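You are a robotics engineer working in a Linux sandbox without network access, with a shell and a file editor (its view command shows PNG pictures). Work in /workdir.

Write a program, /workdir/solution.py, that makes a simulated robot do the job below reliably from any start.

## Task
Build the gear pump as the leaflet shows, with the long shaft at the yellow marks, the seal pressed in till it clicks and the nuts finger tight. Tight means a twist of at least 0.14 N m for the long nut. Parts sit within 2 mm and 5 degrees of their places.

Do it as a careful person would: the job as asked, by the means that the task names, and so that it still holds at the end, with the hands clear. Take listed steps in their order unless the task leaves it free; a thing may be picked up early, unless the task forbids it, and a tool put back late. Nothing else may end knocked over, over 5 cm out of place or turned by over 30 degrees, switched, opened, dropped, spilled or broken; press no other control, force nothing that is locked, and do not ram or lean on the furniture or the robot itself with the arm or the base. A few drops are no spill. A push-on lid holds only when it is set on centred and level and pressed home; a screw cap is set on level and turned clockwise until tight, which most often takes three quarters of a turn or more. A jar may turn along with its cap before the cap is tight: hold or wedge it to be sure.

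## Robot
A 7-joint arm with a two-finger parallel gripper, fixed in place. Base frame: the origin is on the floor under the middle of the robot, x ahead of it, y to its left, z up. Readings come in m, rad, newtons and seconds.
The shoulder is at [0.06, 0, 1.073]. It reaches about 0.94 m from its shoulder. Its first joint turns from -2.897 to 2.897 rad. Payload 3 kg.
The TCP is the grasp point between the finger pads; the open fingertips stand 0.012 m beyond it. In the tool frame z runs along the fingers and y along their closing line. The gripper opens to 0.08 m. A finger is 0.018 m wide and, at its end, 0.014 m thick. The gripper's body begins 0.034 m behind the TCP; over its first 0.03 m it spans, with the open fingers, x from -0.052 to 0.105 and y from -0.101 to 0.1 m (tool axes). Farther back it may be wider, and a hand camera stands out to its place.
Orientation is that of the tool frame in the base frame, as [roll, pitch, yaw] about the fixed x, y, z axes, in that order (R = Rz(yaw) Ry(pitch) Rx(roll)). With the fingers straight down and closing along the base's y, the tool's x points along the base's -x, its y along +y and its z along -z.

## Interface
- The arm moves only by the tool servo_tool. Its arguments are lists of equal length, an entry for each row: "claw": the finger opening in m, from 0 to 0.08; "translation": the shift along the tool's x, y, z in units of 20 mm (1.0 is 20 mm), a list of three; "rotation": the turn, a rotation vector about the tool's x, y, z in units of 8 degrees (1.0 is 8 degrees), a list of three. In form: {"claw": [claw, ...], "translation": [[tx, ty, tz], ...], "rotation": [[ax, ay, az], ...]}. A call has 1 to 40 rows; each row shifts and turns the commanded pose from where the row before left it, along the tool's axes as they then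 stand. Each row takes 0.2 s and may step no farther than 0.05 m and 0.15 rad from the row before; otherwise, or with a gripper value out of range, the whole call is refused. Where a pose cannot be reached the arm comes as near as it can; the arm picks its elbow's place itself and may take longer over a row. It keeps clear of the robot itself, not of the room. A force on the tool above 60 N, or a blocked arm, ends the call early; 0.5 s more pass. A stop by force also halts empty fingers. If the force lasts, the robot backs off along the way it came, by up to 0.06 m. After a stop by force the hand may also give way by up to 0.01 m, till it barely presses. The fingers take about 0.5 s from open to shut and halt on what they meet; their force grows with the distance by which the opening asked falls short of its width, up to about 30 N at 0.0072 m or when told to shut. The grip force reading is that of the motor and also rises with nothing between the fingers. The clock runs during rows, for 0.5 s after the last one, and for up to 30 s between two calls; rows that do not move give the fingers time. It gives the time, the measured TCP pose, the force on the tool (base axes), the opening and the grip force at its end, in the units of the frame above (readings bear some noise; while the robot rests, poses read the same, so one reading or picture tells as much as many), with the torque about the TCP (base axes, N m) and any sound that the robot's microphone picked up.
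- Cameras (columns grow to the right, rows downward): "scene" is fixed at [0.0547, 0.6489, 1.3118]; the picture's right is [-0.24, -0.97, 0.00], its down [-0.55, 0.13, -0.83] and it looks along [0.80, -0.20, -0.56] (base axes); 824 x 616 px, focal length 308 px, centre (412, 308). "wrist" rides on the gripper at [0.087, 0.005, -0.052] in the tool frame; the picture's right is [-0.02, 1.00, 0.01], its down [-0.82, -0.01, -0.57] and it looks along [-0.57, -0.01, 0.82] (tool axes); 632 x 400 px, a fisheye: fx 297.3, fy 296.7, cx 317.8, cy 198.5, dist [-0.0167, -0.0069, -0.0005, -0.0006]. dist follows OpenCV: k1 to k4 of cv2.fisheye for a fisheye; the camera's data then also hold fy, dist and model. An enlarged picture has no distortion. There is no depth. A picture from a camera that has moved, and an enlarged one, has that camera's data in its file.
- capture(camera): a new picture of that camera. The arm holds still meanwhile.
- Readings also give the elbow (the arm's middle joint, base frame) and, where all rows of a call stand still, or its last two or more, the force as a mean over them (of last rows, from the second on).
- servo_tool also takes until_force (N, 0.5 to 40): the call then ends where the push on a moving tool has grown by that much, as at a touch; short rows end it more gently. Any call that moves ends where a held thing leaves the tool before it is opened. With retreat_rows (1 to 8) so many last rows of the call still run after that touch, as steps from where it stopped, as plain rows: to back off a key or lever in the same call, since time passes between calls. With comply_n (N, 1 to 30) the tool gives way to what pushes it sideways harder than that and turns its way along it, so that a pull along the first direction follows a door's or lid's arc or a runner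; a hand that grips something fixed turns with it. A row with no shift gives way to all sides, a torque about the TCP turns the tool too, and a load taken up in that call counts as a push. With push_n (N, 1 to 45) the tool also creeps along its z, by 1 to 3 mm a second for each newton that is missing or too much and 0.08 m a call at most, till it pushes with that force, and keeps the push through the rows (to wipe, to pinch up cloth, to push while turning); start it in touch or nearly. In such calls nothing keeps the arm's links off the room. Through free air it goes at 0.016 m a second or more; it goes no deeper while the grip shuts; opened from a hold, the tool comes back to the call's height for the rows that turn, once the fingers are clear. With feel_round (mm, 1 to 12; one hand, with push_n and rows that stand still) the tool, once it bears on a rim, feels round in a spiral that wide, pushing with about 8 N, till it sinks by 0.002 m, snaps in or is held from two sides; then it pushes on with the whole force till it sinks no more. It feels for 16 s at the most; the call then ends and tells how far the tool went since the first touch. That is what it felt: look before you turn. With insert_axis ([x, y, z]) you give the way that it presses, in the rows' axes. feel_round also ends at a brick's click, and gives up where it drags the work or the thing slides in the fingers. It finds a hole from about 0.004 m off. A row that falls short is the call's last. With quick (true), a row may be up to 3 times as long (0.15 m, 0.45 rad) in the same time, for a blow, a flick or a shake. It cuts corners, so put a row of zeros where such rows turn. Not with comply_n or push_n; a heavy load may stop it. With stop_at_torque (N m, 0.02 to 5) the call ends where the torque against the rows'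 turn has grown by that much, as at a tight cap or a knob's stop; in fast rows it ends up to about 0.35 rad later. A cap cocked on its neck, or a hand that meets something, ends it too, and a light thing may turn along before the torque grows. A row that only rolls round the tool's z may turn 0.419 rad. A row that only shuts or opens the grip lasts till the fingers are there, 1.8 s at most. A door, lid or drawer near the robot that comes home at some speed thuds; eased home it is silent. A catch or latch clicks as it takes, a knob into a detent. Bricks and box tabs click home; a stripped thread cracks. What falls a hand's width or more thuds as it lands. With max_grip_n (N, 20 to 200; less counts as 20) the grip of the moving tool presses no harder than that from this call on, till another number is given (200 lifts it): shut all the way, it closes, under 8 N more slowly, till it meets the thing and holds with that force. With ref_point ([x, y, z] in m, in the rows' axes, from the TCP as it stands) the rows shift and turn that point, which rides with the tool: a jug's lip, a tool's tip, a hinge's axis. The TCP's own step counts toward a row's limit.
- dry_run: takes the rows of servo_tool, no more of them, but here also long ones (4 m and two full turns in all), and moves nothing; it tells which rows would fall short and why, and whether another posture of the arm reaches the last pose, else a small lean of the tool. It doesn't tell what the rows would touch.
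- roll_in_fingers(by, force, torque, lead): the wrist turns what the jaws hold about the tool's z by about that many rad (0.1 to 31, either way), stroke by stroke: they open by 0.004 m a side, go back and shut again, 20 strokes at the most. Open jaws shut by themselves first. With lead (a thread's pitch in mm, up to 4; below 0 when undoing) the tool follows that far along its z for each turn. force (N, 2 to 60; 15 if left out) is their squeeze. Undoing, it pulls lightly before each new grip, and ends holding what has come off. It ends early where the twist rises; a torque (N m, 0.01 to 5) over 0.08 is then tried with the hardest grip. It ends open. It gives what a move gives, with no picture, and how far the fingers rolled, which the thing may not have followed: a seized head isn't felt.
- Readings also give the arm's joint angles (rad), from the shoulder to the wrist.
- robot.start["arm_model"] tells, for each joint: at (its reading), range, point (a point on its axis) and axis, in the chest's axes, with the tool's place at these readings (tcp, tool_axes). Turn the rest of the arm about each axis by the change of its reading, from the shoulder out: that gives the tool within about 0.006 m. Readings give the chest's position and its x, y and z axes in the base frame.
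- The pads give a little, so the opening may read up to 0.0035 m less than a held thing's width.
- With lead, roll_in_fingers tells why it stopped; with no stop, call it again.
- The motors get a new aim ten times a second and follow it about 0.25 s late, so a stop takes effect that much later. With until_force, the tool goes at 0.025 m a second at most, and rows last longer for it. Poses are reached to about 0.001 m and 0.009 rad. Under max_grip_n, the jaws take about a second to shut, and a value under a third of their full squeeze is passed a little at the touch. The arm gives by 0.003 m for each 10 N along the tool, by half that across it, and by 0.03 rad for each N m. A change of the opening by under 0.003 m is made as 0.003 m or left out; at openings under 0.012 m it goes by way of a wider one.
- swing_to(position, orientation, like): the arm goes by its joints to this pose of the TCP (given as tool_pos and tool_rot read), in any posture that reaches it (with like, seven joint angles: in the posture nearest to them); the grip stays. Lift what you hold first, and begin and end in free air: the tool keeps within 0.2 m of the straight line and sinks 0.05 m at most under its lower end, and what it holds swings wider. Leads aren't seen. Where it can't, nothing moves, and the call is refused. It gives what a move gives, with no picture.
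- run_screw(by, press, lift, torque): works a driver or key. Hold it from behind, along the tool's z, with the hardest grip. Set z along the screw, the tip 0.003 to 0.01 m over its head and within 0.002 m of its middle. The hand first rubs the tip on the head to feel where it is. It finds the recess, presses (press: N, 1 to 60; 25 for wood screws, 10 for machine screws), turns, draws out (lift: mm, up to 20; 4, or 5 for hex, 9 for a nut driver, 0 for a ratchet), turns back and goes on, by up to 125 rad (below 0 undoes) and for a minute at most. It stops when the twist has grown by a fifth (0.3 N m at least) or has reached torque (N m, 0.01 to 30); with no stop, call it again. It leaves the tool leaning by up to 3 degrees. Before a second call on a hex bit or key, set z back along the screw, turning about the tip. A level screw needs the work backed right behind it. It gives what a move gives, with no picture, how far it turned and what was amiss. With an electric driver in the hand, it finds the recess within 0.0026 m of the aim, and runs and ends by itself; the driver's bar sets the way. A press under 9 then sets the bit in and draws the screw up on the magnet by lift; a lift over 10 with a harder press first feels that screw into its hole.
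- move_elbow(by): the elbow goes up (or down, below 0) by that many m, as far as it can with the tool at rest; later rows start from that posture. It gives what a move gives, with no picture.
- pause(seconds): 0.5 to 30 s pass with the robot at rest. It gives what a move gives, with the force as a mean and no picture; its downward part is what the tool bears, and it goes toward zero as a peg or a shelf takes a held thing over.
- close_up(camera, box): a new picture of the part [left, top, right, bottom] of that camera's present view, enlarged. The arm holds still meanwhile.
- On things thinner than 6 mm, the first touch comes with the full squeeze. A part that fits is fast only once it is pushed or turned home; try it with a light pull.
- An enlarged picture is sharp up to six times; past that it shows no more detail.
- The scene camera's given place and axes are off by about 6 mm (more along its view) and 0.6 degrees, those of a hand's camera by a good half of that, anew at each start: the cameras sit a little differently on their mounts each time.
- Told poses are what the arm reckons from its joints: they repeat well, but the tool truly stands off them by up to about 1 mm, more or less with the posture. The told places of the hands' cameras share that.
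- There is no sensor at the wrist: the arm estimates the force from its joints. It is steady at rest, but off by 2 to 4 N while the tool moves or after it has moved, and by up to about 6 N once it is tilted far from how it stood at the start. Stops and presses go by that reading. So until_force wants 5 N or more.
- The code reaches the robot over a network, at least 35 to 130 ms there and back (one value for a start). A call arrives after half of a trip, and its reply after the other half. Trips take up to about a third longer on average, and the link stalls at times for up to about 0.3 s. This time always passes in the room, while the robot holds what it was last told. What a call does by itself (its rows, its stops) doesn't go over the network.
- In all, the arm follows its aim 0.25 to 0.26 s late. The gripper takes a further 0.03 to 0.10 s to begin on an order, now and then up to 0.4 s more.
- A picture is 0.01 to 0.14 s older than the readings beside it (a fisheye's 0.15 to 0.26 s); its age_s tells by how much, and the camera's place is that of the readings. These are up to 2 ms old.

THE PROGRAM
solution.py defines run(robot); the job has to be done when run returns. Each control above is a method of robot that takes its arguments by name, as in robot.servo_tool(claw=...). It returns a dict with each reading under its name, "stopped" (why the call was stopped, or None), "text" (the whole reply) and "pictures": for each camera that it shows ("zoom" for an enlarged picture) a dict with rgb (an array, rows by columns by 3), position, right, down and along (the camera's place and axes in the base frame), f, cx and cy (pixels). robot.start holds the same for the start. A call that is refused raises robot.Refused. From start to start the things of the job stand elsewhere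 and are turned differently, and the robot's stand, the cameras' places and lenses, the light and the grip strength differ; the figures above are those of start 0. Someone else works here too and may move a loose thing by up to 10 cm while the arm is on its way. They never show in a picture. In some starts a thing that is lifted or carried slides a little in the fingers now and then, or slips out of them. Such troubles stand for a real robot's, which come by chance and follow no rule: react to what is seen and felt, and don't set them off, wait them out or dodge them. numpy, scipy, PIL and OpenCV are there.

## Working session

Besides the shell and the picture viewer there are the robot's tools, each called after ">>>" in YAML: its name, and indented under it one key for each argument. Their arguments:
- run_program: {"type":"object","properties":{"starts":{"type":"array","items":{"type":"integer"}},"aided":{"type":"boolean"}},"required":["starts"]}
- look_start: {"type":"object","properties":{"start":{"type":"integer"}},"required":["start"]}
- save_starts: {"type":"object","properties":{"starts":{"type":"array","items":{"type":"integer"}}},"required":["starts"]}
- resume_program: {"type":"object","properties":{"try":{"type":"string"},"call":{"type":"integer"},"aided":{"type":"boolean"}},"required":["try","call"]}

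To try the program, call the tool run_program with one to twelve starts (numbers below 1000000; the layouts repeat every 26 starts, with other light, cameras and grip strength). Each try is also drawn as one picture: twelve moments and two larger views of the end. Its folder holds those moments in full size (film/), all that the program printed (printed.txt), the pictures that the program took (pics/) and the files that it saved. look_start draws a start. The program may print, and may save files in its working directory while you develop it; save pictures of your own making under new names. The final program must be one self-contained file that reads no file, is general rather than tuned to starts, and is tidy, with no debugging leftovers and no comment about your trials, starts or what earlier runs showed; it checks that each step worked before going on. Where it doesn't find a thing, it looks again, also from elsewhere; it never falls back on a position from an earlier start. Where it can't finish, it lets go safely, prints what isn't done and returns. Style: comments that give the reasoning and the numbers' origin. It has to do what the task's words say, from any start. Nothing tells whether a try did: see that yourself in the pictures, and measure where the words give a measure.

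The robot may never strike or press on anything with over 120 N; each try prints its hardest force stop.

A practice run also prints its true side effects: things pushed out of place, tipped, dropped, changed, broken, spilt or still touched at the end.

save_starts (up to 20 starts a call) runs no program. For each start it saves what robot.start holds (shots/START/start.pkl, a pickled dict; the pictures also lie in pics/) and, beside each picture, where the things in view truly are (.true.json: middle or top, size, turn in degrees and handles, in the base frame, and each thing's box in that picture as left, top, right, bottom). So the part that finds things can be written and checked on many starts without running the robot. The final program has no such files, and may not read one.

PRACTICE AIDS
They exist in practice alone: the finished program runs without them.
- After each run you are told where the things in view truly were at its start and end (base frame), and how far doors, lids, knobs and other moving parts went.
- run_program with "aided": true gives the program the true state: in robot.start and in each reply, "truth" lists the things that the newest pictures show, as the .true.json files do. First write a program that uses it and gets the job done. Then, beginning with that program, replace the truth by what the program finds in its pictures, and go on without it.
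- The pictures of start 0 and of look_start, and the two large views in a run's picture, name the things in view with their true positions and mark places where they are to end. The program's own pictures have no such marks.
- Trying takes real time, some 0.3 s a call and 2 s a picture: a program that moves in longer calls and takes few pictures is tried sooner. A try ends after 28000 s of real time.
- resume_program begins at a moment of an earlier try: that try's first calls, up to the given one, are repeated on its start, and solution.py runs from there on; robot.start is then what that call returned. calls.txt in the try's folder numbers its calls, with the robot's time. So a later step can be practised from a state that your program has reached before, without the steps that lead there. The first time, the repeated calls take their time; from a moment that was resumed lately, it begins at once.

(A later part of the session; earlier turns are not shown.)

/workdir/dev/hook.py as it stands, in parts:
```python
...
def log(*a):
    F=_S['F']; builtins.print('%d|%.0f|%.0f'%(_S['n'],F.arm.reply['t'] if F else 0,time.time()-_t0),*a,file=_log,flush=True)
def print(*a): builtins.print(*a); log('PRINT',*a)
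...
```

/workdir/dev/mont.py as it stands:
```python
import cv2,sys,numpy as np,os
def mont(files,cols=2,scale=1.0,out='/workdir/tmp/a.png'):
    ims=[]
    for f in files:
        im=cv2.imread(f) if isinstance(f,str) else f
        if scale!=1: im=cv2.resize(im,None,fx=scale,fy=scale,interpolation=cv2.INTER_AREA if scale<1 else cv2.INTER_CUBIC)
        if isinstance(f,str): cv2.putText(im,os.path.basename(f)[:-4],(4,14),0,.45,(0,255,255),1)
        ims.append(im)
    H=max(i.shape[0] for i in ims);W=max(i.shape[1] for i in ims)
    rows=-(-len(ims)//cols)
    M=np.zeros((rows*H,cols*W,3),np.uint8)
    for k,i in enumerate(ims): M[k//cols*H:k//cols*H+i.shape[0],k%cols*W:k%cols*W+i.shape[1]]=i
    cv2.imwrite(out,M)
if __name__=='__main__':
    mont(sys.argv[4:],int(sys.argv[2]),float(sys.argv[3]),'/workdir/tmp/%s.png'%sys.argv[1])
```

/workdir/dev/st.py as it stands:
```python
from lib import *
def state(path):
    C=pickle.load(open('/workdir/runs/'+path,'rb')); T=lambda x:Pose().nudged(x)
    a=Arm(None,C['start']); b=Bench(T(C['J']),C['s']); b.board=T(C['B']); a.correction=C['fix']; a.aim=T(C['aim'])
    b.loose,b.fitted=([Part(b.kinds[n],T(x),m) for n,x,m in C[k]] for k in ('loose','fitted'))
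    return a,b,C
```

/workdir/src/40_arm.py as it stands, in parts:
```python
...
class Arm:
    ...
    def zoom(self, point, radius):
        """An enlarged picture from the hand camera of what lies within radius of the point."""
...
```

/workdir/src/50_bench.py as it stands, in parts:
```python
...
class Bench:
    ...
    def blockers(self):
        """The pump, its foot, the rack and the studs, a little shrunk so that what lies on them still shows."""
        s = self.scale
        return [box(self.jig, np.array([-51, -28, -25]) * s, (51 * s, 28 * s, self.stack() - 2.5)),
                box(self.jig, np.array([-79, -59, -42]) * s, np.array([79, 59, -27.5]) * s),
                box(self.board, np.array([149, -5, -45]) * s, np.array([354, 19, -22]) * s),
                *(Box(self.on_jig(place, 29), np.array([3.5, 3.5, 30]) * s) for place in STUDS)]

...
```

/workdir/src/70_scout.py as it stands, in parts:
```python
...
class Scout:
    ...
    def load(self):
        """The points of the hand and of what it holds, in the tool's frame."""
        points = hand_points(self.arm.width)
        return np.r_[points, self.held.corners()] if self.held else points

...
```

```bash
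cd /workdir && dev/lg 030_start220 | awk '/STEP 2 /,/STEP 3 /' | cut -c1-200 | head -32;  dev/lg 030_start220 | grep "stopped in row 9" | head -1 | rev | cut -c1-80 | rev; grep -h "left the tool" runs/030_*/log.txt | sed 's/  */ /g' | rev | cut -c1-70 | rev; ls runs/030_start220 | grep dowel | head -20 | tr '\n' ' '
```

```text
122|170|365 STEP 2 dowel
122|170|365 pick [262 6.5 -17.2]
127|178|371 see dowel 0.74 d [0 -0.3 0.4][0 0 0] J [262.3 6.3 -16.8]
132|185|381 see dowel 0.49 d [-0.2 -0.5 -0.1][0 1 0] J [262.2 6.3 14.6]
132|185|381 see dowel 0.49 d [-0.2 -0.5 -0.1][0 1 0] J [262.2 6.3 14.6]
132|185|381 held [-0.5 -0.2 20.6] [0 1 -1000] w 6.3 35.8
136|192|389 jig 0.72 [-0.1 -0.1 0.1][0 0 0]
137|192|390 see dowel 0.49 d [0.1 0 0][0 0 0] J [-0.3 20.5 37.6]
137|192|390 see dowel 0.61 d [-0.5 -3.6 0.5][269 -41 0] J [3.3 20 38.1]
149|210|441 press [-8.5 23.9 34.8] left 3.3 5.8/0 5.8/5 5.6/7 3.5/10 3.5/15 3.4/19 3.3/22 3.3/20 3.4/2
153|214|453 see dowel 0.40 d [0.3 -0.1 1][0 0 0] J [0.1 20.5 10.4]
153|214|453 see dowel 0.50 d [0.5 0.2 -1.3][-39 27 0] J [-0.1 20.8 13.1]
153|214|453 see dowel 0.34 d [0.3 0.1 -3.6][0 0 0] J [0 20.5 20.8]
153|214|453 tamp 3.7
169|235|519 press [-0 20.2 44] left 7.1 8.3/12 8.2/19 8.1/27 7.8/33 7.6/42 7.6/48 7.2/55 7.1/56 7.1/56 7.1/55 8.5/1
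170|236|525 tamped 7.1
174|241|535 ! servo_tool stopped in row 9: the force on the tool changed by as much as was asked; the commanded pose now lies on the row's line, as far along as the tool got stopped in row 9: the forc
174|244|535 PRINT dowel: a move through free air ended early (stopped in row 9: the force on the tool changed by as much as was asked; the commanded pose now lies on the row's line, as far along as th
176|245|542 see dowel 0.05 d [-0.3 0.9 -2.6][0 0 0] J [-1 20.2 6.8]
176|245|542 see dowel 0.14 d [-0.4 -0.5 -12.5][0 0 0] J [0.3 19.7 1.9]
176|245|542 see dowel 0.09 d [-0.4 -0.7 -3.3][0 0 0] J [0.6 19.7 21.1]
176|245|542 PRINT dowel: the dowel is not to be seen in its place; trying again
213|288|589 see dowel 0.08 d [6.8 -9.4 0.2][0 0 0] J [-62.9 3.9 -7.7]
219|293|593 see dowel 0.09 d [5.8 1.9 2.6][0 0 0] J [-7.7 53.5 -13.4]
225|310|612 see dowel 0.24 d [-1.4 5.9 3.6][0 0 0] J [-377.7 -173.5 -32.3]
231|317|618 see dowel 0.03 d [-0 0.1 0][0 0 0] J [308.9 -2.8 -41.4]
237|324|623 see dowel 0.22 d [-0 1.3 -1][0 0 0] J [-371.9 -178.5 -40.6]
243|332|629 see dowel 0.58 d [5 4.4 0.8][0 0 0] J [310.4 -2.9 -24.5]
243|332|629 stock [('hou', 0.88, ([56., -168., -30])), ('sid', 0.87, ([-296., 12., -30])), ('sid', 0.86, ([-165., 11., -30])), ('cov', 0.86, ([-363., -108., -29])), ('sea', 0.84, ([322., -108., -36]))
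243|332|630 pick [338.2 -3.2 -16.9]
247|341|635 see dowel 0.62 d [0.3 -0.4 -0.1][1 0 0] J [338.8 -3.3 -17]
252|348|646 see dowel 0.45 d [-0.1 0.4 -0.8][0 0 0] J [338.8 -3.9 14.8]
d127_011_dowel.jpg d132_012_dowel.jpg d132_013_dowel.jpg d137_015_dowel.jpg d137_016_dowel.jpg d153_017_dowel.jpg d153_018_dowel.jpg d153_019_dowel.jpg d176_020_dowel.jpg d176_021_dowel.jpg d176_022_dowel.jpg d213_023_dowel.jpg d219_024_dowel.jpg d225_025_dowel.jpg d231_026_dowel.jpg d237_027_dowel.jpg d243_028_dowel.jpg d247_029_dowel.jpg d252_030_dowel.jpg d252_031_dowel.jpg bash: rev: command not found
bash: rev: command not found
bash: rev: command not found
bash: rev: command not found
```

```bash
cd /workdir && cat > dev/lg <<'EOF'
#!/bin/bash
sed 's/  */ /g; s/\. / /g; s/\.\]/]/g; s/\[ /[/g; s/ \]/]/g; s/array//g; s/np.float64//g; s/; the commanded pose[a-z ,'"'"']*//g; s/the force on the tool changed by as much as was asked/TOUCH/g' /workdir/runs/$1/log.txt
EOF
for s in 211 213 215 220; do dev/lg 030_start$s | grep -E "left the tool|TOUCH" | head -1; done; python3 dev/mont.py a 3 0.7 runs/030_start220/d132_012* runs/030_start220/d137*dowel.jpg runs/030_start220/d153_018* $(ls runs/030_start212/*idler* | sed -n '2p;5p')
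```

```text
392|526|1310 ! swing_to the held thing left the tool: the held thing left the tool[75.8 -14.6 90] [0.1, 1.5, -0.6] 0.0
337|488|845 ! servo_tool stopped in row 5: the held thing left the tool5: the held thing left the tool[157.9 6.6 64.6] [-0.5, -0.5, -1.4] 0.0
512|717|1636 ! servo_tool stopped in row 3: the held thing left the tool: thud | stopped in row 3: the held thing left the tool[-270.3 -178.7 85.8] [-0.7, 0.4, -0.8] 0.0
174|241|535 ! servo_tool stopped in row 9: TOUCH9: TOUCH[0.1 20.6 52.4] [-1.1, -0.5, 2.2] 0.0201
```

View /workdir/tmp/a.png

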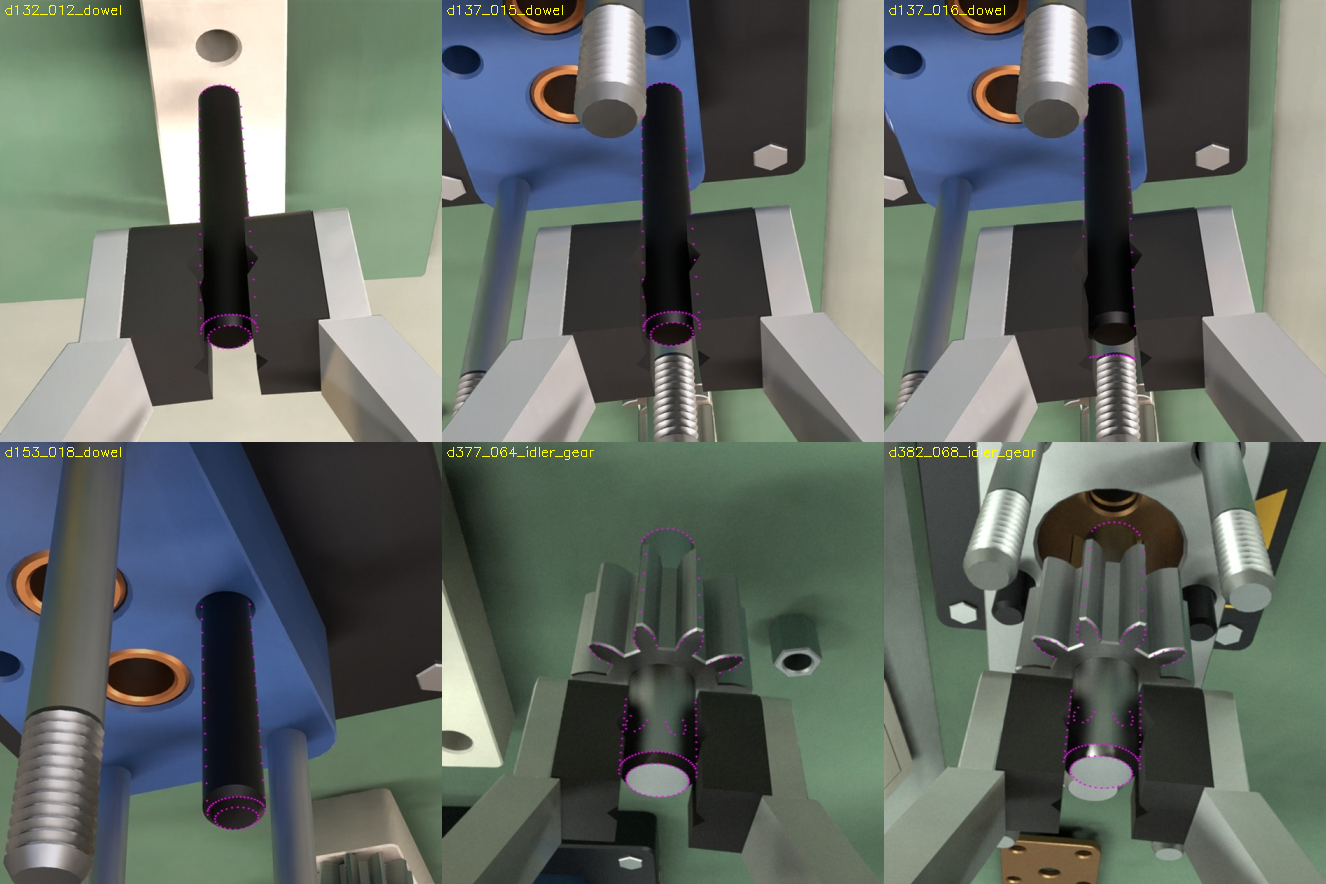

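```bash
cd /workdir && cat > dev/slides.py <<'EOF'
import re,glob,sys,numpy as np
for f in sorted(glob.glob('/workdir/runs/%s*/log.txt'%sys.argv[1])):
    L=open(f).read().split('\n')
    for i,l in enumerate(L):
        if ' see ' in l and (' jig ' in L[i-1] or i+2<len(L) and ('held' in L[i+1] or 'held' in L[i+2] and 'see' in L[i+1] and l.split('|')[0]==L[i+1].split('|')[0]) and l.split('|')[0]!=L[i-1].split('|')[0]):
            a,b=[np.array(x.split(),float) for x in re.findall(r'\[([^\]]*)\]',l)[:2]]
            if np.linalg.norm(a)>1.5 or np.linalg.norm(b[:2])>25: print(f.split('/')[-2],'2nd' if ' jig ' in L[i-1] else '1st',l)
EOF
dev/py dev/slides.py 030 | cut -c1-140; for s in 213 215 217 230; do echo == $s; dev/lg 030_start$s | grep -m1 -B5 "jig is not" | cut -c1-170; ls runs/030_start$s/pics/*zoom.png | tail -1; done; dev/lg 030_start215 | tail -5 | cut -c1-200;  grep -h " jig 0" runs/030_*/log.txt | awk '{print substr($3,1,3)}' | sort | uniq -c | tr '\n' ' '
```

```text
030_start211 1st 83|109|212 see bush 0.56 d [0.5 -0 -1.5][0 0 0] J [56.8 -222.4 -0.4]
030_start211 1st 241|323|602 see housing 0.70 d [-0.7 0.1 -1.4][-1 5 -2] J [-409.6 -235.3 -5.4]
030_start212 1st 124|170|323 see bush 0.62 d [0.4 0.5 1.7][0 0 0] J [156.9 -127.2 -2.4]
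030_start212 1st 284|417|802 see side plate 0.49 d [0.2 0.1 1.6][2 -4 1] J [-172.4 11.3 0.5]
030_start212 1st 316|459|879 see housing 0.67 d [0 0.2 1.6][5 -2 4] J [-277.4 -116.5 0.7]
030_start212 2nd 321|463|888 see housing 0.64 d [-0.1 -0 -3.7][-3 -1 -2] J [0.3 0.4 102.4]
030_start213 1st 334|484|831 see drive gear 0.70 d [1 -0.4 1.4][-2 -32 7] J [158.1 6.8 -1.1]
030_start215 1st 423|601|1216 see seal 0.49 d [-0.3 0 0.2][-28 24 0] J [316.4 -112.6 -4.7]
== 213
800|1236|5176 ! roll_in_fingers the twist at the wrist rose to the torque asked for fingers rolled: 0.541 | strokes: 2 | stopped: the twist at the wrist rose to the torqu
800|1236|5176 V roll_in_fingers 0 [40.5 18.5 66.7] [-2.0, 0.1, -1.9] [0.0, -0.15, 0.0] 0.0203 q7 -1.63
802|1258|5178 T [(([-39.9, 18.6, 59.2]), 8.0, 0)]
802|1258|5178 see nut 0.80 d [-0 -0.2 -0][0 0 6] J [40.9 18.4 59]
803|1258|5179 T [(([-39.9, 18.6, 59.2]), 8.0, 0)]
803|1258|5179 PRINT nut: the jig is not where it was; trying again
runs/030_start213/pics/887_zoom.png
== 215
685|1020|3421 V servo_tool 3 [41.1 -17.8 68] [-0.2, 0.5, 0.5] [0.01, 0.12, 0.02] 0.0178 q7 1.85
685|1022|3421 ran [41.1 -17.8 68] [0.9 1 -0.7 1.3 0.6 1.1 1.9]
687|1023|3422 T [(([-41.7, 18.7, 59.9]), 174.0, 0)]
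687|1023|3422 see nut 0.73 d [0.4 0.3 -0.3][0 0 10] J [41 -18.1 60.1]
688|1023|3423 T [(([-41.7, 18.7, 59.9]), 174.0, 0)]
688|1023|3423 PRINT nut: the jig is not where it was; trying again
runs/030_start215/pics/767_zoom.png
== 217
703|1137|5400 V servo_tool 3 [41.8 18.8 73] [1.8, -1.2, -0.9] [0.07, 0.33, 0.04] 0.0182 q7 -2.23
703|1138|5400 ran [41.8 18.8 73] [0.5 1.1 0.5 1 -0.5 1.1 -2.2]
705|1140|5402 T [(([-42 , 18.9, 60.4]), -165.0, 0)]
705|1140|5402 see nut 0.74 d [-0.1 -0.3 0.2][0 0 -2] J [41.6 19 65.6]
706|1140|5403 T [(([-42 , 18.9, 60.4]), -165.0, 0)]
706|1140|5403 PRINT nut: the jig is not where it was; trying again
runs/030_start217/pics/787_zoom.png
== 230
260|350|705 STEP 5 housing
260|350|705 pick [-66.6 -108.1 -31.4]
264|358|711 see housing 0.81 d [-0.5 -1 -0.4][-3 4 -1] J [-66.1 -107 -31.7]
269|364|723 see housing 0.72 d [-1.1 -0 -0.8][-1 0 1] J [-65.7 -108 -0.2]
269|364|723 held [0.7 -0 6.9] [150 1 -989] w 57.5 67.2
273|369|730 PRINT housing: the jig is not where it was; trying again
runs/030_start230/pics/328_zoom.png
715|1039|3447 T [(([-41.7, 18.7, 59.9]), 174.0, 0)]
715|1039|3447 PRINT nut: the jig is not where it was; trying again
715|1039|3447 PRINT Not finished: the nut could not be fitted Still to be fitted: nut, nut, nut.
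715|1039|3447 PRINT The hand could not be taken clear: there is no clear way for the hand.
715|1039|3447 END
      2 0.2       4 0.4      30 0.5      88 0.6      82 0.7      36 0.8 
```

```bash
cd /workdir && python3 dev/mont.py a 3 0.7 runs/030_start213/pics/887_zoom.png runs/030_start215/pics/767_zoom.png runs/030_start217/pics/787_zoom.png runs/030_start230/pics/328_zoom.png; grep -H " jig 0.2" runs/030_*/log.txt; dev/lg 030_start217 | awk '/STEP 17/,0' | head -32 | cut -c1-190 | grep -v " T "
```

```text
656|1070|5027 STEP 17 nut
656|1070|5027 pick [198.9 -111.6 -35.9]
661|1078|5034 see nut 0.73 d [-0.1 -0.1 1.1][0 0 2] J [198.9 -111.8 -34.8]
666|1085|5042 see nut 0.63 d [-0.2 -0.1 0.9][0 0 1] J [199.1 -111.6 -2.4]
666|1085|5042 held [0.1 -0.2 6.1] [-0 -0 -1000] w 12.3 63.9
670|1089|5049 jig 0.69 [0.1 0.3 -0.1][0 0 0]
671|1089|5050 see nut 0.68 d [0 -0 -0][0 0 2] J [41.5 18.8 84.1]
678|1098|5133 press [41.6 19 73.5] left 0.8 0.8/-3 0.8/-1 0.8/2 0.8/4 0.8/3 0.8/-1
679|1098|5152 V servo_tool 4 [42 18.7 74.1] [0.6, -1.3, -0.2] [0.11, 0.17, 0.03] 0.0123 q7 1.99
680|1099|5159 V servo_tool 3 [42 18.8 74.1] [0.6, -1.1, -0.4] [0.09, 0.2, 0.03] 0.0182 q7 1.99
682|1102|5161 see nut 0.74 d [-0.2 0.5 -0.2][0 0 0] J [41.5 19 67.8]
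683|1102|5162 jig 0.54 [0 0 0.1][0 0 1]
684|1102|5163 V servo_tool 2 [41.9 18.6 75.1] [1.1, -1.1, -0.6] [0.12, 0.24, 0.05] 0.0182 q7 1.99
684|1103|5163 run_down 33.2
685|1103|5176 V servo_tool 16 [41.5 18.7 74.6] [1.6, -1.2, 1.1] [0.19, 0.49, 0.07] 0.0123 q7 -2.99
686|1107|5236 V servo_tool 13 [41.7 18.9 73.4] [2.1, -0.5, -0.7] [0.22, 0.2, -0.01] 0.0123 q7 1.91
687|1111|5263 V servo_tool 16 [41.6 18.8 73.5] [0.3, 1.0, 0.0] [-0.02, 0.11, -0.06] 0.0123 q7 -3.06
688|1117|5317 ! servo_tool stopped in row 10: the torque grew by the amount asked10: the torque grew by the amount asked[41.6 19.2 73.1] [1.1, -1.2, -0.9] 0.0123
688|1117|5317 V servo_tool 13 [41.6 19.2 73.1] [1.1, -1.2, -0.9] [0.03, 0.2, 0.08] 0.0123 q7 0.28
689|1120|5323 V servo_tool 3 [41.6 19.2 73.1] [0.9, -1.2, -1.2] [0.03, 0.2, 0.07] 0.0182 q7 0.28
689|1122|5323 ran [41.6 19.2 73.1] [0.6 1 0.2 1 -0.2 1.1 0.3]
691|1123|5325 see nut 0.75 d [-0.1 0.1 0.6][0 0 0] J [41.5 18.9 66.1]
692|1123|5326 jig 0.60 [-0.1 0.2 0][0 0 0]
693|1123|5327 V servo_tool 2 [41.5 18.9 74.1] [0.8, -1.1, -1.7] [-0.02, 0.17, 0.01] 0.0182 q7 0.28
693|1124|5327 run_down 25.8
694|1124|5338 V servo_tool 11 [41.7 18.6 72.5] [1.1, -1.7, -1.7] [0.24, 0.32, -0.18] 0.0123 q7 -2.71
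695|1128|5360 ! servo_tool stopped in row 3: the torque grew by the amount asked3: the torque grew by the amount asked[41.7 18.5 72.3] [1.5, -0.8, -1.2] 0.0123
695|1128|5360 V servo_tool 12 [41.7 18.5 72.3] [1.5, -0.8, -1.2] [-0.03, 0.21, 0.06] 0.0123 q7 -1.79
```

View /workdir/tmp/a.png

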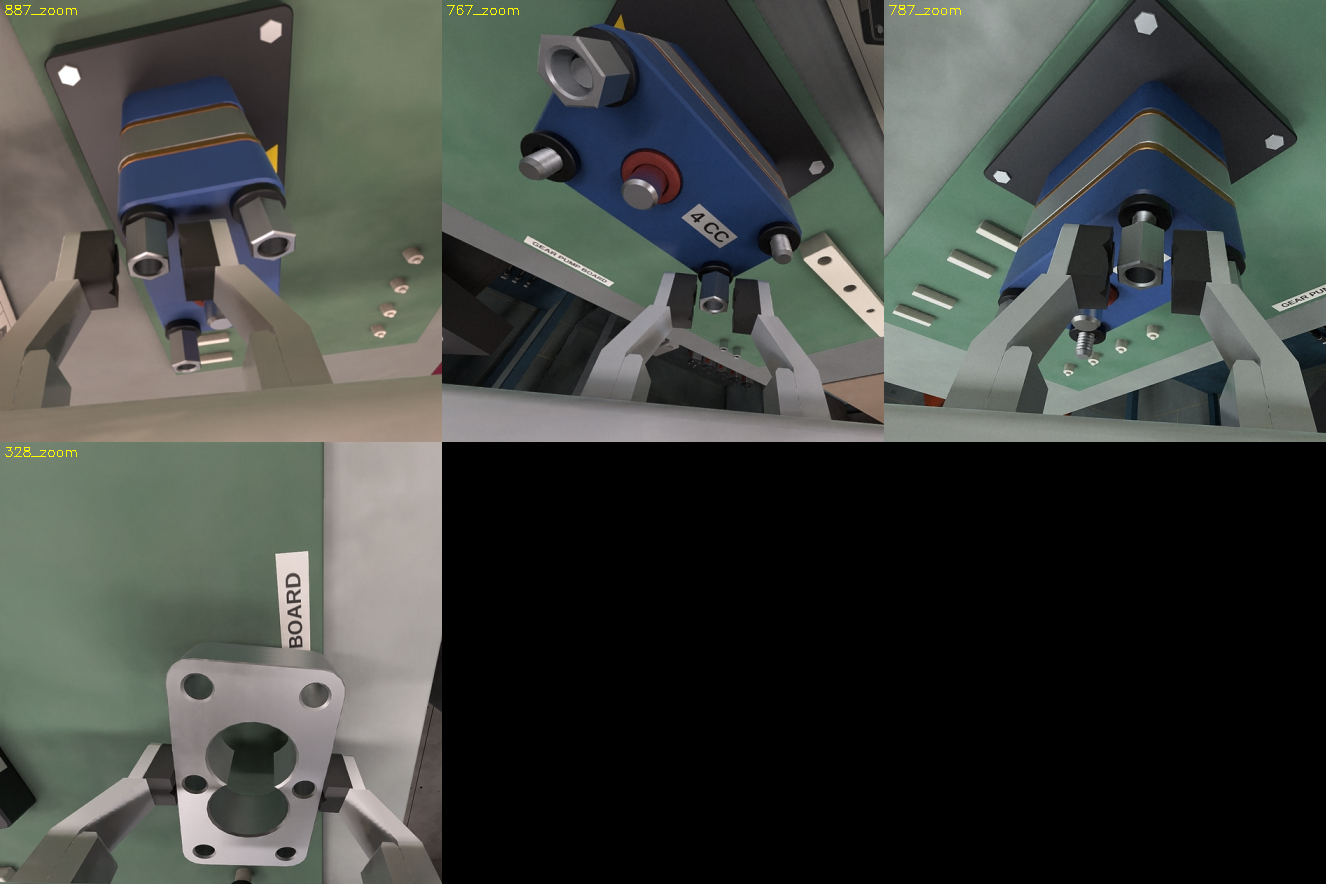

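```bash
cd /workdir && cat >> dev/st.py <<'EOF'
import json,os
def picture(run,call):
    """the zoom picture taken at that call"""
    d='/workdir/runs/%s/'%run; calls=[int(l.split()[0]) for l in open(d+'calls.txt') if 'close_up' in l]
    f=sorted(glob.glob(d+'pics/*zoom.png'),key=lambda f:int(os.path.basename(f).split('_')[0]))
    assert len(f)==len(calls),(len(f),len(calls))
    f=f[calls.index(call)]; p=json.load(open(f[:-4]+'.json')); p['rgb']=cv2.imread(f)[...,::-1].copy(); p['file']=f; return p
class Replay:
    def __init__(s,p): s.p=p
    def close_up(s,**k): return {'pictures':{'zoom':s.p}}
def view_at(run,call,a,b,width=80):
    a.robot=Replay(picture(run,call)); a.width=width; v=a.zoom(b.jig.p,50); v.blockers+=b.blockers(); return v
EOF
cat > tmp/t1.py <<'EOF'
from st import *
print(picture('030_start230',273)['file'])
EOF
dev/py tmp/t1.py; ls runs/030_start230/pics | wc -l;  ls runs/030_start230/pics | head -8; ls runs/030_start211/pics/*zoom.png | wc -l; grep -c close_up runs/030_start211/calls.txt; du -sh runs/030_start211
```

```text
/workdir/runs/030_start230/pics/306_zoom.png
188
000_scene.json
000_scene.png
000_wrist.json
000_wrist.png
004_wrist.json
004_wrist.png
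005_zoom.json
005_zoom.png
195
195
144M	runs/030_start211
```

```bash
cd /workdir && wc -l src/*.py && ls dev runs | head -100
```

```text
  104 src/10_geometry.py
  217 src/20_shapes.py
  240 src/30_vision.py
  212 src/40_arm.py
  180 src/50_bench.py
  174 src/60_plan.py
  188 src/70_scout.py
  298 src/80_job.py
 1613 total
dev:
base.py
collect.py
core.py
data.py
data2.py
data3.py
det.py
ed.py
exp.py
hook.py
hook0.py
lg
lib.py
mk.sh
mont.py
plan_test.py
py
show.sh
slides.py
st.py
torque.py
vis0.py

runs:
003_start20
004_start0
005_start0
006_start0
006_start15
006_start6
007_start5
008_start104
008_start105
008_start106
008_start107
008_start108
008_start110
008_start111
008_start112
008_start113
008_start114
008_start115
008_start116
009_start117
009_start118
009_start119
009_start121
009_start122
009_start123
009_start124
009_start125
009_start126
009_start127
009_start128
009_start129
010_start0
011_start0
012_start0
013_start0
014_start0
015_start0
016_start0
017_start0
018_start0
019_start0
020_start0
021_start0
022_start0
023_start0
024_start140
024_start144
025_start130
025_start133
025_start134
025_start140
025_start142
025_start143
025_start144
025_start146
025_start149
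025_start150
025_start152
025_start154
026_start1
027_start1
027_start2
028_start0
028_start1
028_start10
028_start2
028_start20
028_start5
029_start1
030_start208
030_start211
030_start212
030_start213
030_start215
030_start217
```

```bash
cd /workdir && cat src/10_*.py src/20_*.py
```

```text
import itertools
from dataclasses import dataclass, replace

import cv2
import numpy as np
from numpy.linalg import norm
from scipy.optimize import least_squares
from scipy.spatial.transform import Rotation

# ------------------------------------------------------------------ geometry

X, Y, Z = np.eye(3)


def rot(vector):
    return cv2.Rodrigues(np.asarray(vector, float))[0]


def rotvec(R):
    return Rotation.from_matrix(R).as_rotvec()


def unit(v):
    return v / np.maximum(norm(v, axis=-1, keepdims=True), 1e-12)


def heading(v):
    return np.arctan2(v[1], v[0])


def angle(a, b):
    return np.arctan2(norm(np.cross(a, b)), a @ b)


def wrap(a, period=2 * np.pi):
    return (a + period / 2) % period - period / 2


def aligning(a, b):
    """The shortest turn that takes direction a to direction b."""
    return rot(unit(np.cross(a, b)) * angle(a, b))


def down(yaw, pitch=0.0, roll=0.0):
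    """Tool axes: fingers down, the camera's side toward yaw, then leant about the tool's y and x."""
    return rot(Z * yaw) @ rot(X * np.pi) @ rot(Y * pitch) @ rot(X * roll)


def grid(*axes):
    return np.stack(np.meshgrid(*axes, indexing="ij"), -1).reshape(-1, len(axes)).astype(float)


def span(low, high, step):
    return np.linspace(low, high, int(np.ceil((high - low) / step)) + 1)


class Pose:
    """A rigid placement; `pose @ points` and `pose @ pose` apply it, `pose + shift` moves it."""

    def __init__(self, p=(0, 0, 0), R=np.eye(3)):
        self.p, self.R = np.array(p, float), np.array(R, float)

    def __matmul__(self, other):
        if isinstance(other, Pose):
            return Pose(self @ other.p, self.R @ other.R)
        return self.p + np.asarray(other, float) @ self.R.T

    def __add__(self, shift):
        return Pose(self.p + shift, self.R)

    @property
    def axis(self):
        return self.R[:, 2]

    def inv(self):
        return Pose(-self.p @ self.R, self.R.T)

    def turned(self, vector):
        """Turned about its own axes."""
        return Pose(self.p, self.R @ rot(vector))

    def nudged(self, x):
        """Moved in its own axes by x[:3] mm and x[3:6] mrad (units of like effect, for fitting)."""
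        return self @ Pose(x[:3], rot(np.asarray(x[3:6]) / 1000))

    def twist(self):
        return np.r_[self.p, rotvec(self.R) * 1000]


@dataclass
class Box:
    pose: Pose
    half: np.ndarray

    def hides(self, eye, points):
        start = self.pose.inv() @ eye
        rays = self.pose.inv() @ points - start
        crossings = (np.array([-self.half, self.half]) - start)[:, None] / np.where(rays == 0, 1e-9, rays)
        return crossings.min(0).max(1).clip(0) < crossings.max(0).min(1).clip(None, 1)


def box(frame, low, high):
    low, high = np.array(low, float), np.array(high, float)
    return Box(frame @ Pose((low + high) / 2), abs(high - low) / 2)

# ------------------------------------------------------------------ the kit
# Dimensions were measured on rectified close-ups of the kit at its largest size. A kit is scaled as
# a whole, and the scale is measured on the jig. A part's frame has its origin in the part's middle.
#
# An outline is an array with a row for each sample of an edge: its point, its tangent, two normals
# that both must face the camera for it to show, and, for the flank of a cylinder, a signed radius
# (the point is then on the axis).

STUDS = [(u, v) for v in (19, -19) for u in (-42, 42)]
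BORES = [(-13.5, 0), (13.5, 0)]  # the first is the one that both yellow marks point at
DOWEL_HOLES = [(0, 21.5), (0, -21.5)]
STUD_TOP, MAT, TABLE = 62.5, -42.0, -50.0  # heights over the rear cover's face
MARKS = np.array([[(-26.2, -54.1), (-0.8, -54.1), (-13.5, -34.8)], [(-75.1, -16.2), (-75.1, 16.2), (-54.8, 0)]])
MARK_HEIGHT = -25.7


def edge(points, tangents, first=Z, second=None, radius=0.0):
    columns = np.broadcast_arrays(points, tangents, first, first if second is None else second)
    return np.c_[np.hstack(columns), np.full(len(points), radius)]


def spokes(n, phase=0.5):
    a = (np.arange(n) + phase) * 2 * np.pi / n
    return np.c_[np.cos(a), np.sin(a), np.zeros(n)]


def circle(centre, r, n=24):
    return edge(centre + spokes(n) * r, np.cross(Z, spokes(n)))


def hole(centre, r, chamfer, n=24):
    out = spokes(n, 0)
    throat = edge(centre + out * r - Z * chamfer, np.cross(Z, out), Z, unit(Z - out))
    return np.r_[circle(centre, r + chamfer, n), throat]


def rod_end(z, r, chamfer, n=24):
    out = spokes(2 * n, 0.25)
    shoulder = out * r + Z * (z - chamfer), np.cross(Z, out)
    return np.r_[circle(Z * z, r - chamfer, n), edge(*shoulder, unit(Z + out))[::2], edge(*shoulder, out)[1::2]]


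def flanks(r, low, high, n, free_end=0):
    """A cylinder's silhouette; for a shaft, free_end tells on which side of its gear it stands out."""
    return np.vstack([edge(np.linspace(low, high, n)[:, None] * Z, Z, Z * free_end, radius=side * r) for side in (1, -1)])


def polygon(corners, z, n, margin=0.2, lean=0.0):
    """The straight sides of a level polygon; lean turns the face that they bound outward."""
    corners = np.c_[np.asarray(corners)[:, :2], np.full(len(corners), z)]
    sides = []
    for a, b in zip(corners, np.roll(corners, -1, 0)):
        out = unit(np.cross(b - a, Z))
        out *= np.sign(out @ (a - corners.mean(0)))
        points = a + np.linspace(margin, 1 - margin, n)[:, None] * (b - a)
        sides.append(edge(points, unit(b - a), Z * np.cos(lean) + out * np.sin(lean)))
    return np.vstack(sides)


def rectangle(u, v):
    return np.array([(u, v), (-u, v), (-u, -v), (u, -v)])


def both_ends(*outlines):
    top = np.vstack(outlines)
    return np.r_[top, top * np.r_[np.tile([1, 1, -1], 4), 1]]


def ring_outline(height, outer, outer_chamfer, inner, inner_chamfer):
    ends = both_ends(rod_end(height / 2, outer, outer_chamfer, 32), hole(Z * height / 2, inner, inner_chamfer, 32))
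    return np.r_[ends, flanks(outer, -height / 3, height / 3, int(height / 2))]


def nut_outline():
    corner = spokes(6, 0)
    ribs = [edge(corner * 7.5 + Z * z, Z, corner) for z in span(-5, 5, 2)]
    ends = both_ends(hole(Z * 7, 4.3, 0.65), polygon(corner * 7.0, 7, 5),
                     polygon(corner * 7.5, 6.55, 3, lean=np.pi / 4), polygon(corner * 7.5, 6.55, 4, lean=np.pi / 2))
    return np.vstack([ends] + ribs)


def slab_outline(height, *holes):
    z = height / 2
    holes = [hole(np.r_[at, z], r, 0.8, 16 if r < 10 else 32) for places, r in ((STUDS, 4.5),) + holes for at in places]
    return np.vstack(holes + [polygon(rectangle(51.45, 28.5), z, 14),
                              polygon(rectangle(52, 29), 0.6 - z, 8, lean=np.pi / 2)])


def housing_outline():
    rims = [hole(np.r_[at, 10], 16.4, 0.8, 40) for at in BORES]
    eight = [rim[rim[:, 0] * np.sign(at[0]) > 2] for rim, at in zip(rims, BORES)]
    return np.vstack([slab_outline(20, (DOWEL_HOLES, 4.2))] + eight)


def cover_outline():
    label = polygon(rectangle(12, 5.5) + (18, 0), 11, 5)
    return np.r_[slab_outline(22, (BORES[:1], 10.9)), label]


def gear_outline(height):
    foot, face = -height / 2, 36.7 - height / 2
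    flank = np.array([(9.6, 1.5, face), (11.8, 1.72, face), (13.2, 1.65, face), (14.4, 1.2, face), (15.6, 0.55, face)])
    half = edge((flank[1:] + flank[:-1]) / 2, unit(np.diff(flank, axis=0)))
    tooth = np.r_[half, half * np.r_[np.tile([1, -1, 1], 4), 1]]
    teeth = [edge(tooth[:, :3] @ R.T, tooth[:, 3:6] @ R.T) for R in (rot(Z * k * np.pi / 5) for k in range(10))]
    tips = [edge(spokes(10, 0) * 15.8 + Z * (face - depth), Z, unit(spokes(10, 0) - 0.5 * Z)) for depth in (3, 8, 12, 17)]
    shafts = [both_ends(rod_end(-foot, 6, 1.2, 32)), flanks(6, face + 3, -foot - 3, 10, 1), flanks(6, foot + 2, foot + 10, 4, -1)]
    return np.vstack(teeth + tips + shafts)


def jig_outline():
    parts = [circle(np.r_[at, 0], 9.9, 48) for at in BORES] + [circle(np.r_[at, 0], 4.85) for at in DOWEL_HOLES]
    parts += [circle(np.r_[at, STUD_TOP], 3.0) for at in STUDS]
    parts += [polygon(spokes(6, 0)[:, :2] * 5.5 + at, -24.65, 3) for at in rectangle(69, 49)]  # bolt heads
    return np.vstack(parts + [polygon(mark, MARK_HEIGHT, 12) for mark in MARKS])


def scaled(outline, scale):
    return outline * np.r_[[scale] * 3, [1] * 9, scale]


@dataclass(eq=False)
class Kind:
    name: str
    size: np.ndarray
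    grip: float  # its width between the fingers
    bite: float  # how much of its height, from the top, the fingers cover
    lean: float  # how far the hand may be pitched against its axis while fitting it
    drop: float  # how far above its home it may be let go: it must be well on its guide by then
    period: float  # the turn about its axis after which it is the same again; 0 if it is round
    two_way: bool  # whether either end may be up
    outline: np.ndarray

    @property
    def height(self):
        return self.size[2]

    @property
    def slab(self):
        return self.size[0] > 1.5 * self.size[1]

    @property
    def blur(self):
        """How far off a template may lie and still be matched."""
        return max(0.8, self.size[0] / 35)

    @property
    def hover(self):
        """From how far above its grip the hand looks at it."""
        return self.bite + 14

    @property
    def wobble(self):
        """About how far, in mrad, it may tilt over the mat's edge without toppling."""
        return min(200, 4000 / self.height)

    @property
    def sketch(self):
        return self.outline[::len(self.outline) // 260 * 2 + 1]

    @property
    def solids(self):
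        """Its bulk as blocks or cylinders: the height of each one's middle, and its size."""
        if "gear" not in self.name:
            return [(0, self.size)]
        scale = self.grip / 12
        return [(0, np.r_[self.grip, self.grip, self.height]), (26.7 * scale - self.height / 2, np.r_[32, 32, 20] * scale)]

    def orientations(self, lying):
        """The ways in which it may rest, in turns fine enough for a template."""
        if lying:
            whole, step = np.pi if self.two_way else 2 * np.pi, 4 * self.blur / self.size.max()
            return [rot(Z * yaw) @ rot(X * np.pi / 2) for yaw in span(0, whole, step)[1:]]
        return [rot(Z * yaw) for yaw in span(0, self.period, 4 * self.blur / self.size[0])[bool(self.period):]]

    def at_scale(self, scale):
        return replace(self, size=np.array(self.size) * scale, grip=self.grip * scale, bite=self.bite * scale,
                       outline=scaled(self.outline, scale))


KINDS = [
    Kind("bush", (18, 18, 13.5), 18, 5.5, 0.35, 10.5, 0, True, ring_outline(13.5, 9, 0.75, 6.2, 0.7)),
    Kind("dowel", (8, 8, 48), 8, 15, 0.5, 8, 0, True, np.r_[both_ends(rod_end(24, 4, 1)), flanks(4, -21, 21, 16)]),
    Kind("side plate", (104, 58, 4), 58, 6, 0.2, 14, np.pi, True, slab_outline(4, (DOWEL_HOLES, 4.2), (BORES, 6.3))),
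    Kind("housing", (104, 58, 20), 58, 16, 0.2, 6, np.pi, True, housing_outline()),
    Kind("drive gear", (32, 32, 76), 12, 15, 0.35, 10, np.pi / 5, False, gear_outline(76)),
    Kind("idler gear", (32, 32, 53.6), 12, 12, 0.35, 10, np.pi / 5, False, gear_outline(53.6)),
    Kind("cover", (104, 58, 22), 58, 17, 0.2, 3, 2 * np.pi, False, cover_outline()),
    Kind("seal", (21.5, 21.5, 10), 21.5, 6, 0.35, 7, 0, True, ring_outline(10, 10.75, 1.0, 6.3, 0.65)),
    Kind("washer", (18, 18, 4), 18, 5, 0.2, 5, 0, True, ring_outline(4, 9, 0.35, 4.4, 0.55)),
    Kind("nut", (15, 15, 14), 13, 12, 0, 5, np.pi / 3, True, nut_outline()),
]


@dataclass
class Step:
    name: str
    place: tuple
    home: float  # the height of the part's middle when it is home
    entry: float  # and when it first meets what guides it there


# The leaflet's steps; the nuts go on crosswise.
STEPS = [Step(name, place, home, entry) for name, places, home, entry in (
    ("bush", BORES, -7.5, 7),
    ("dowel", DOWEL_HOLES, 10, 24),
    ("side plate", [(0, 0)], 2, 64.5),
    ("housing", [(0, 0)], 14, 72.5),
    ("drive gear", BORES[:1], 25.3, 45.5),
    ("idler gear", BORES[1:], 13.8, 34),
    ("side plate", [(0, 0)], 25.8, 65.5),
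    ("cover", [(0, 0)], 38.8, 74.5),
    ("seal", BORES[:1], 47, 68.5),
    ("washer", STUDS, 51.5, 64.5),
    ("nut", [STUDS[i] for i in (0, 3, 1, 2)], 60.6, 69.5),
) for place in places]
```

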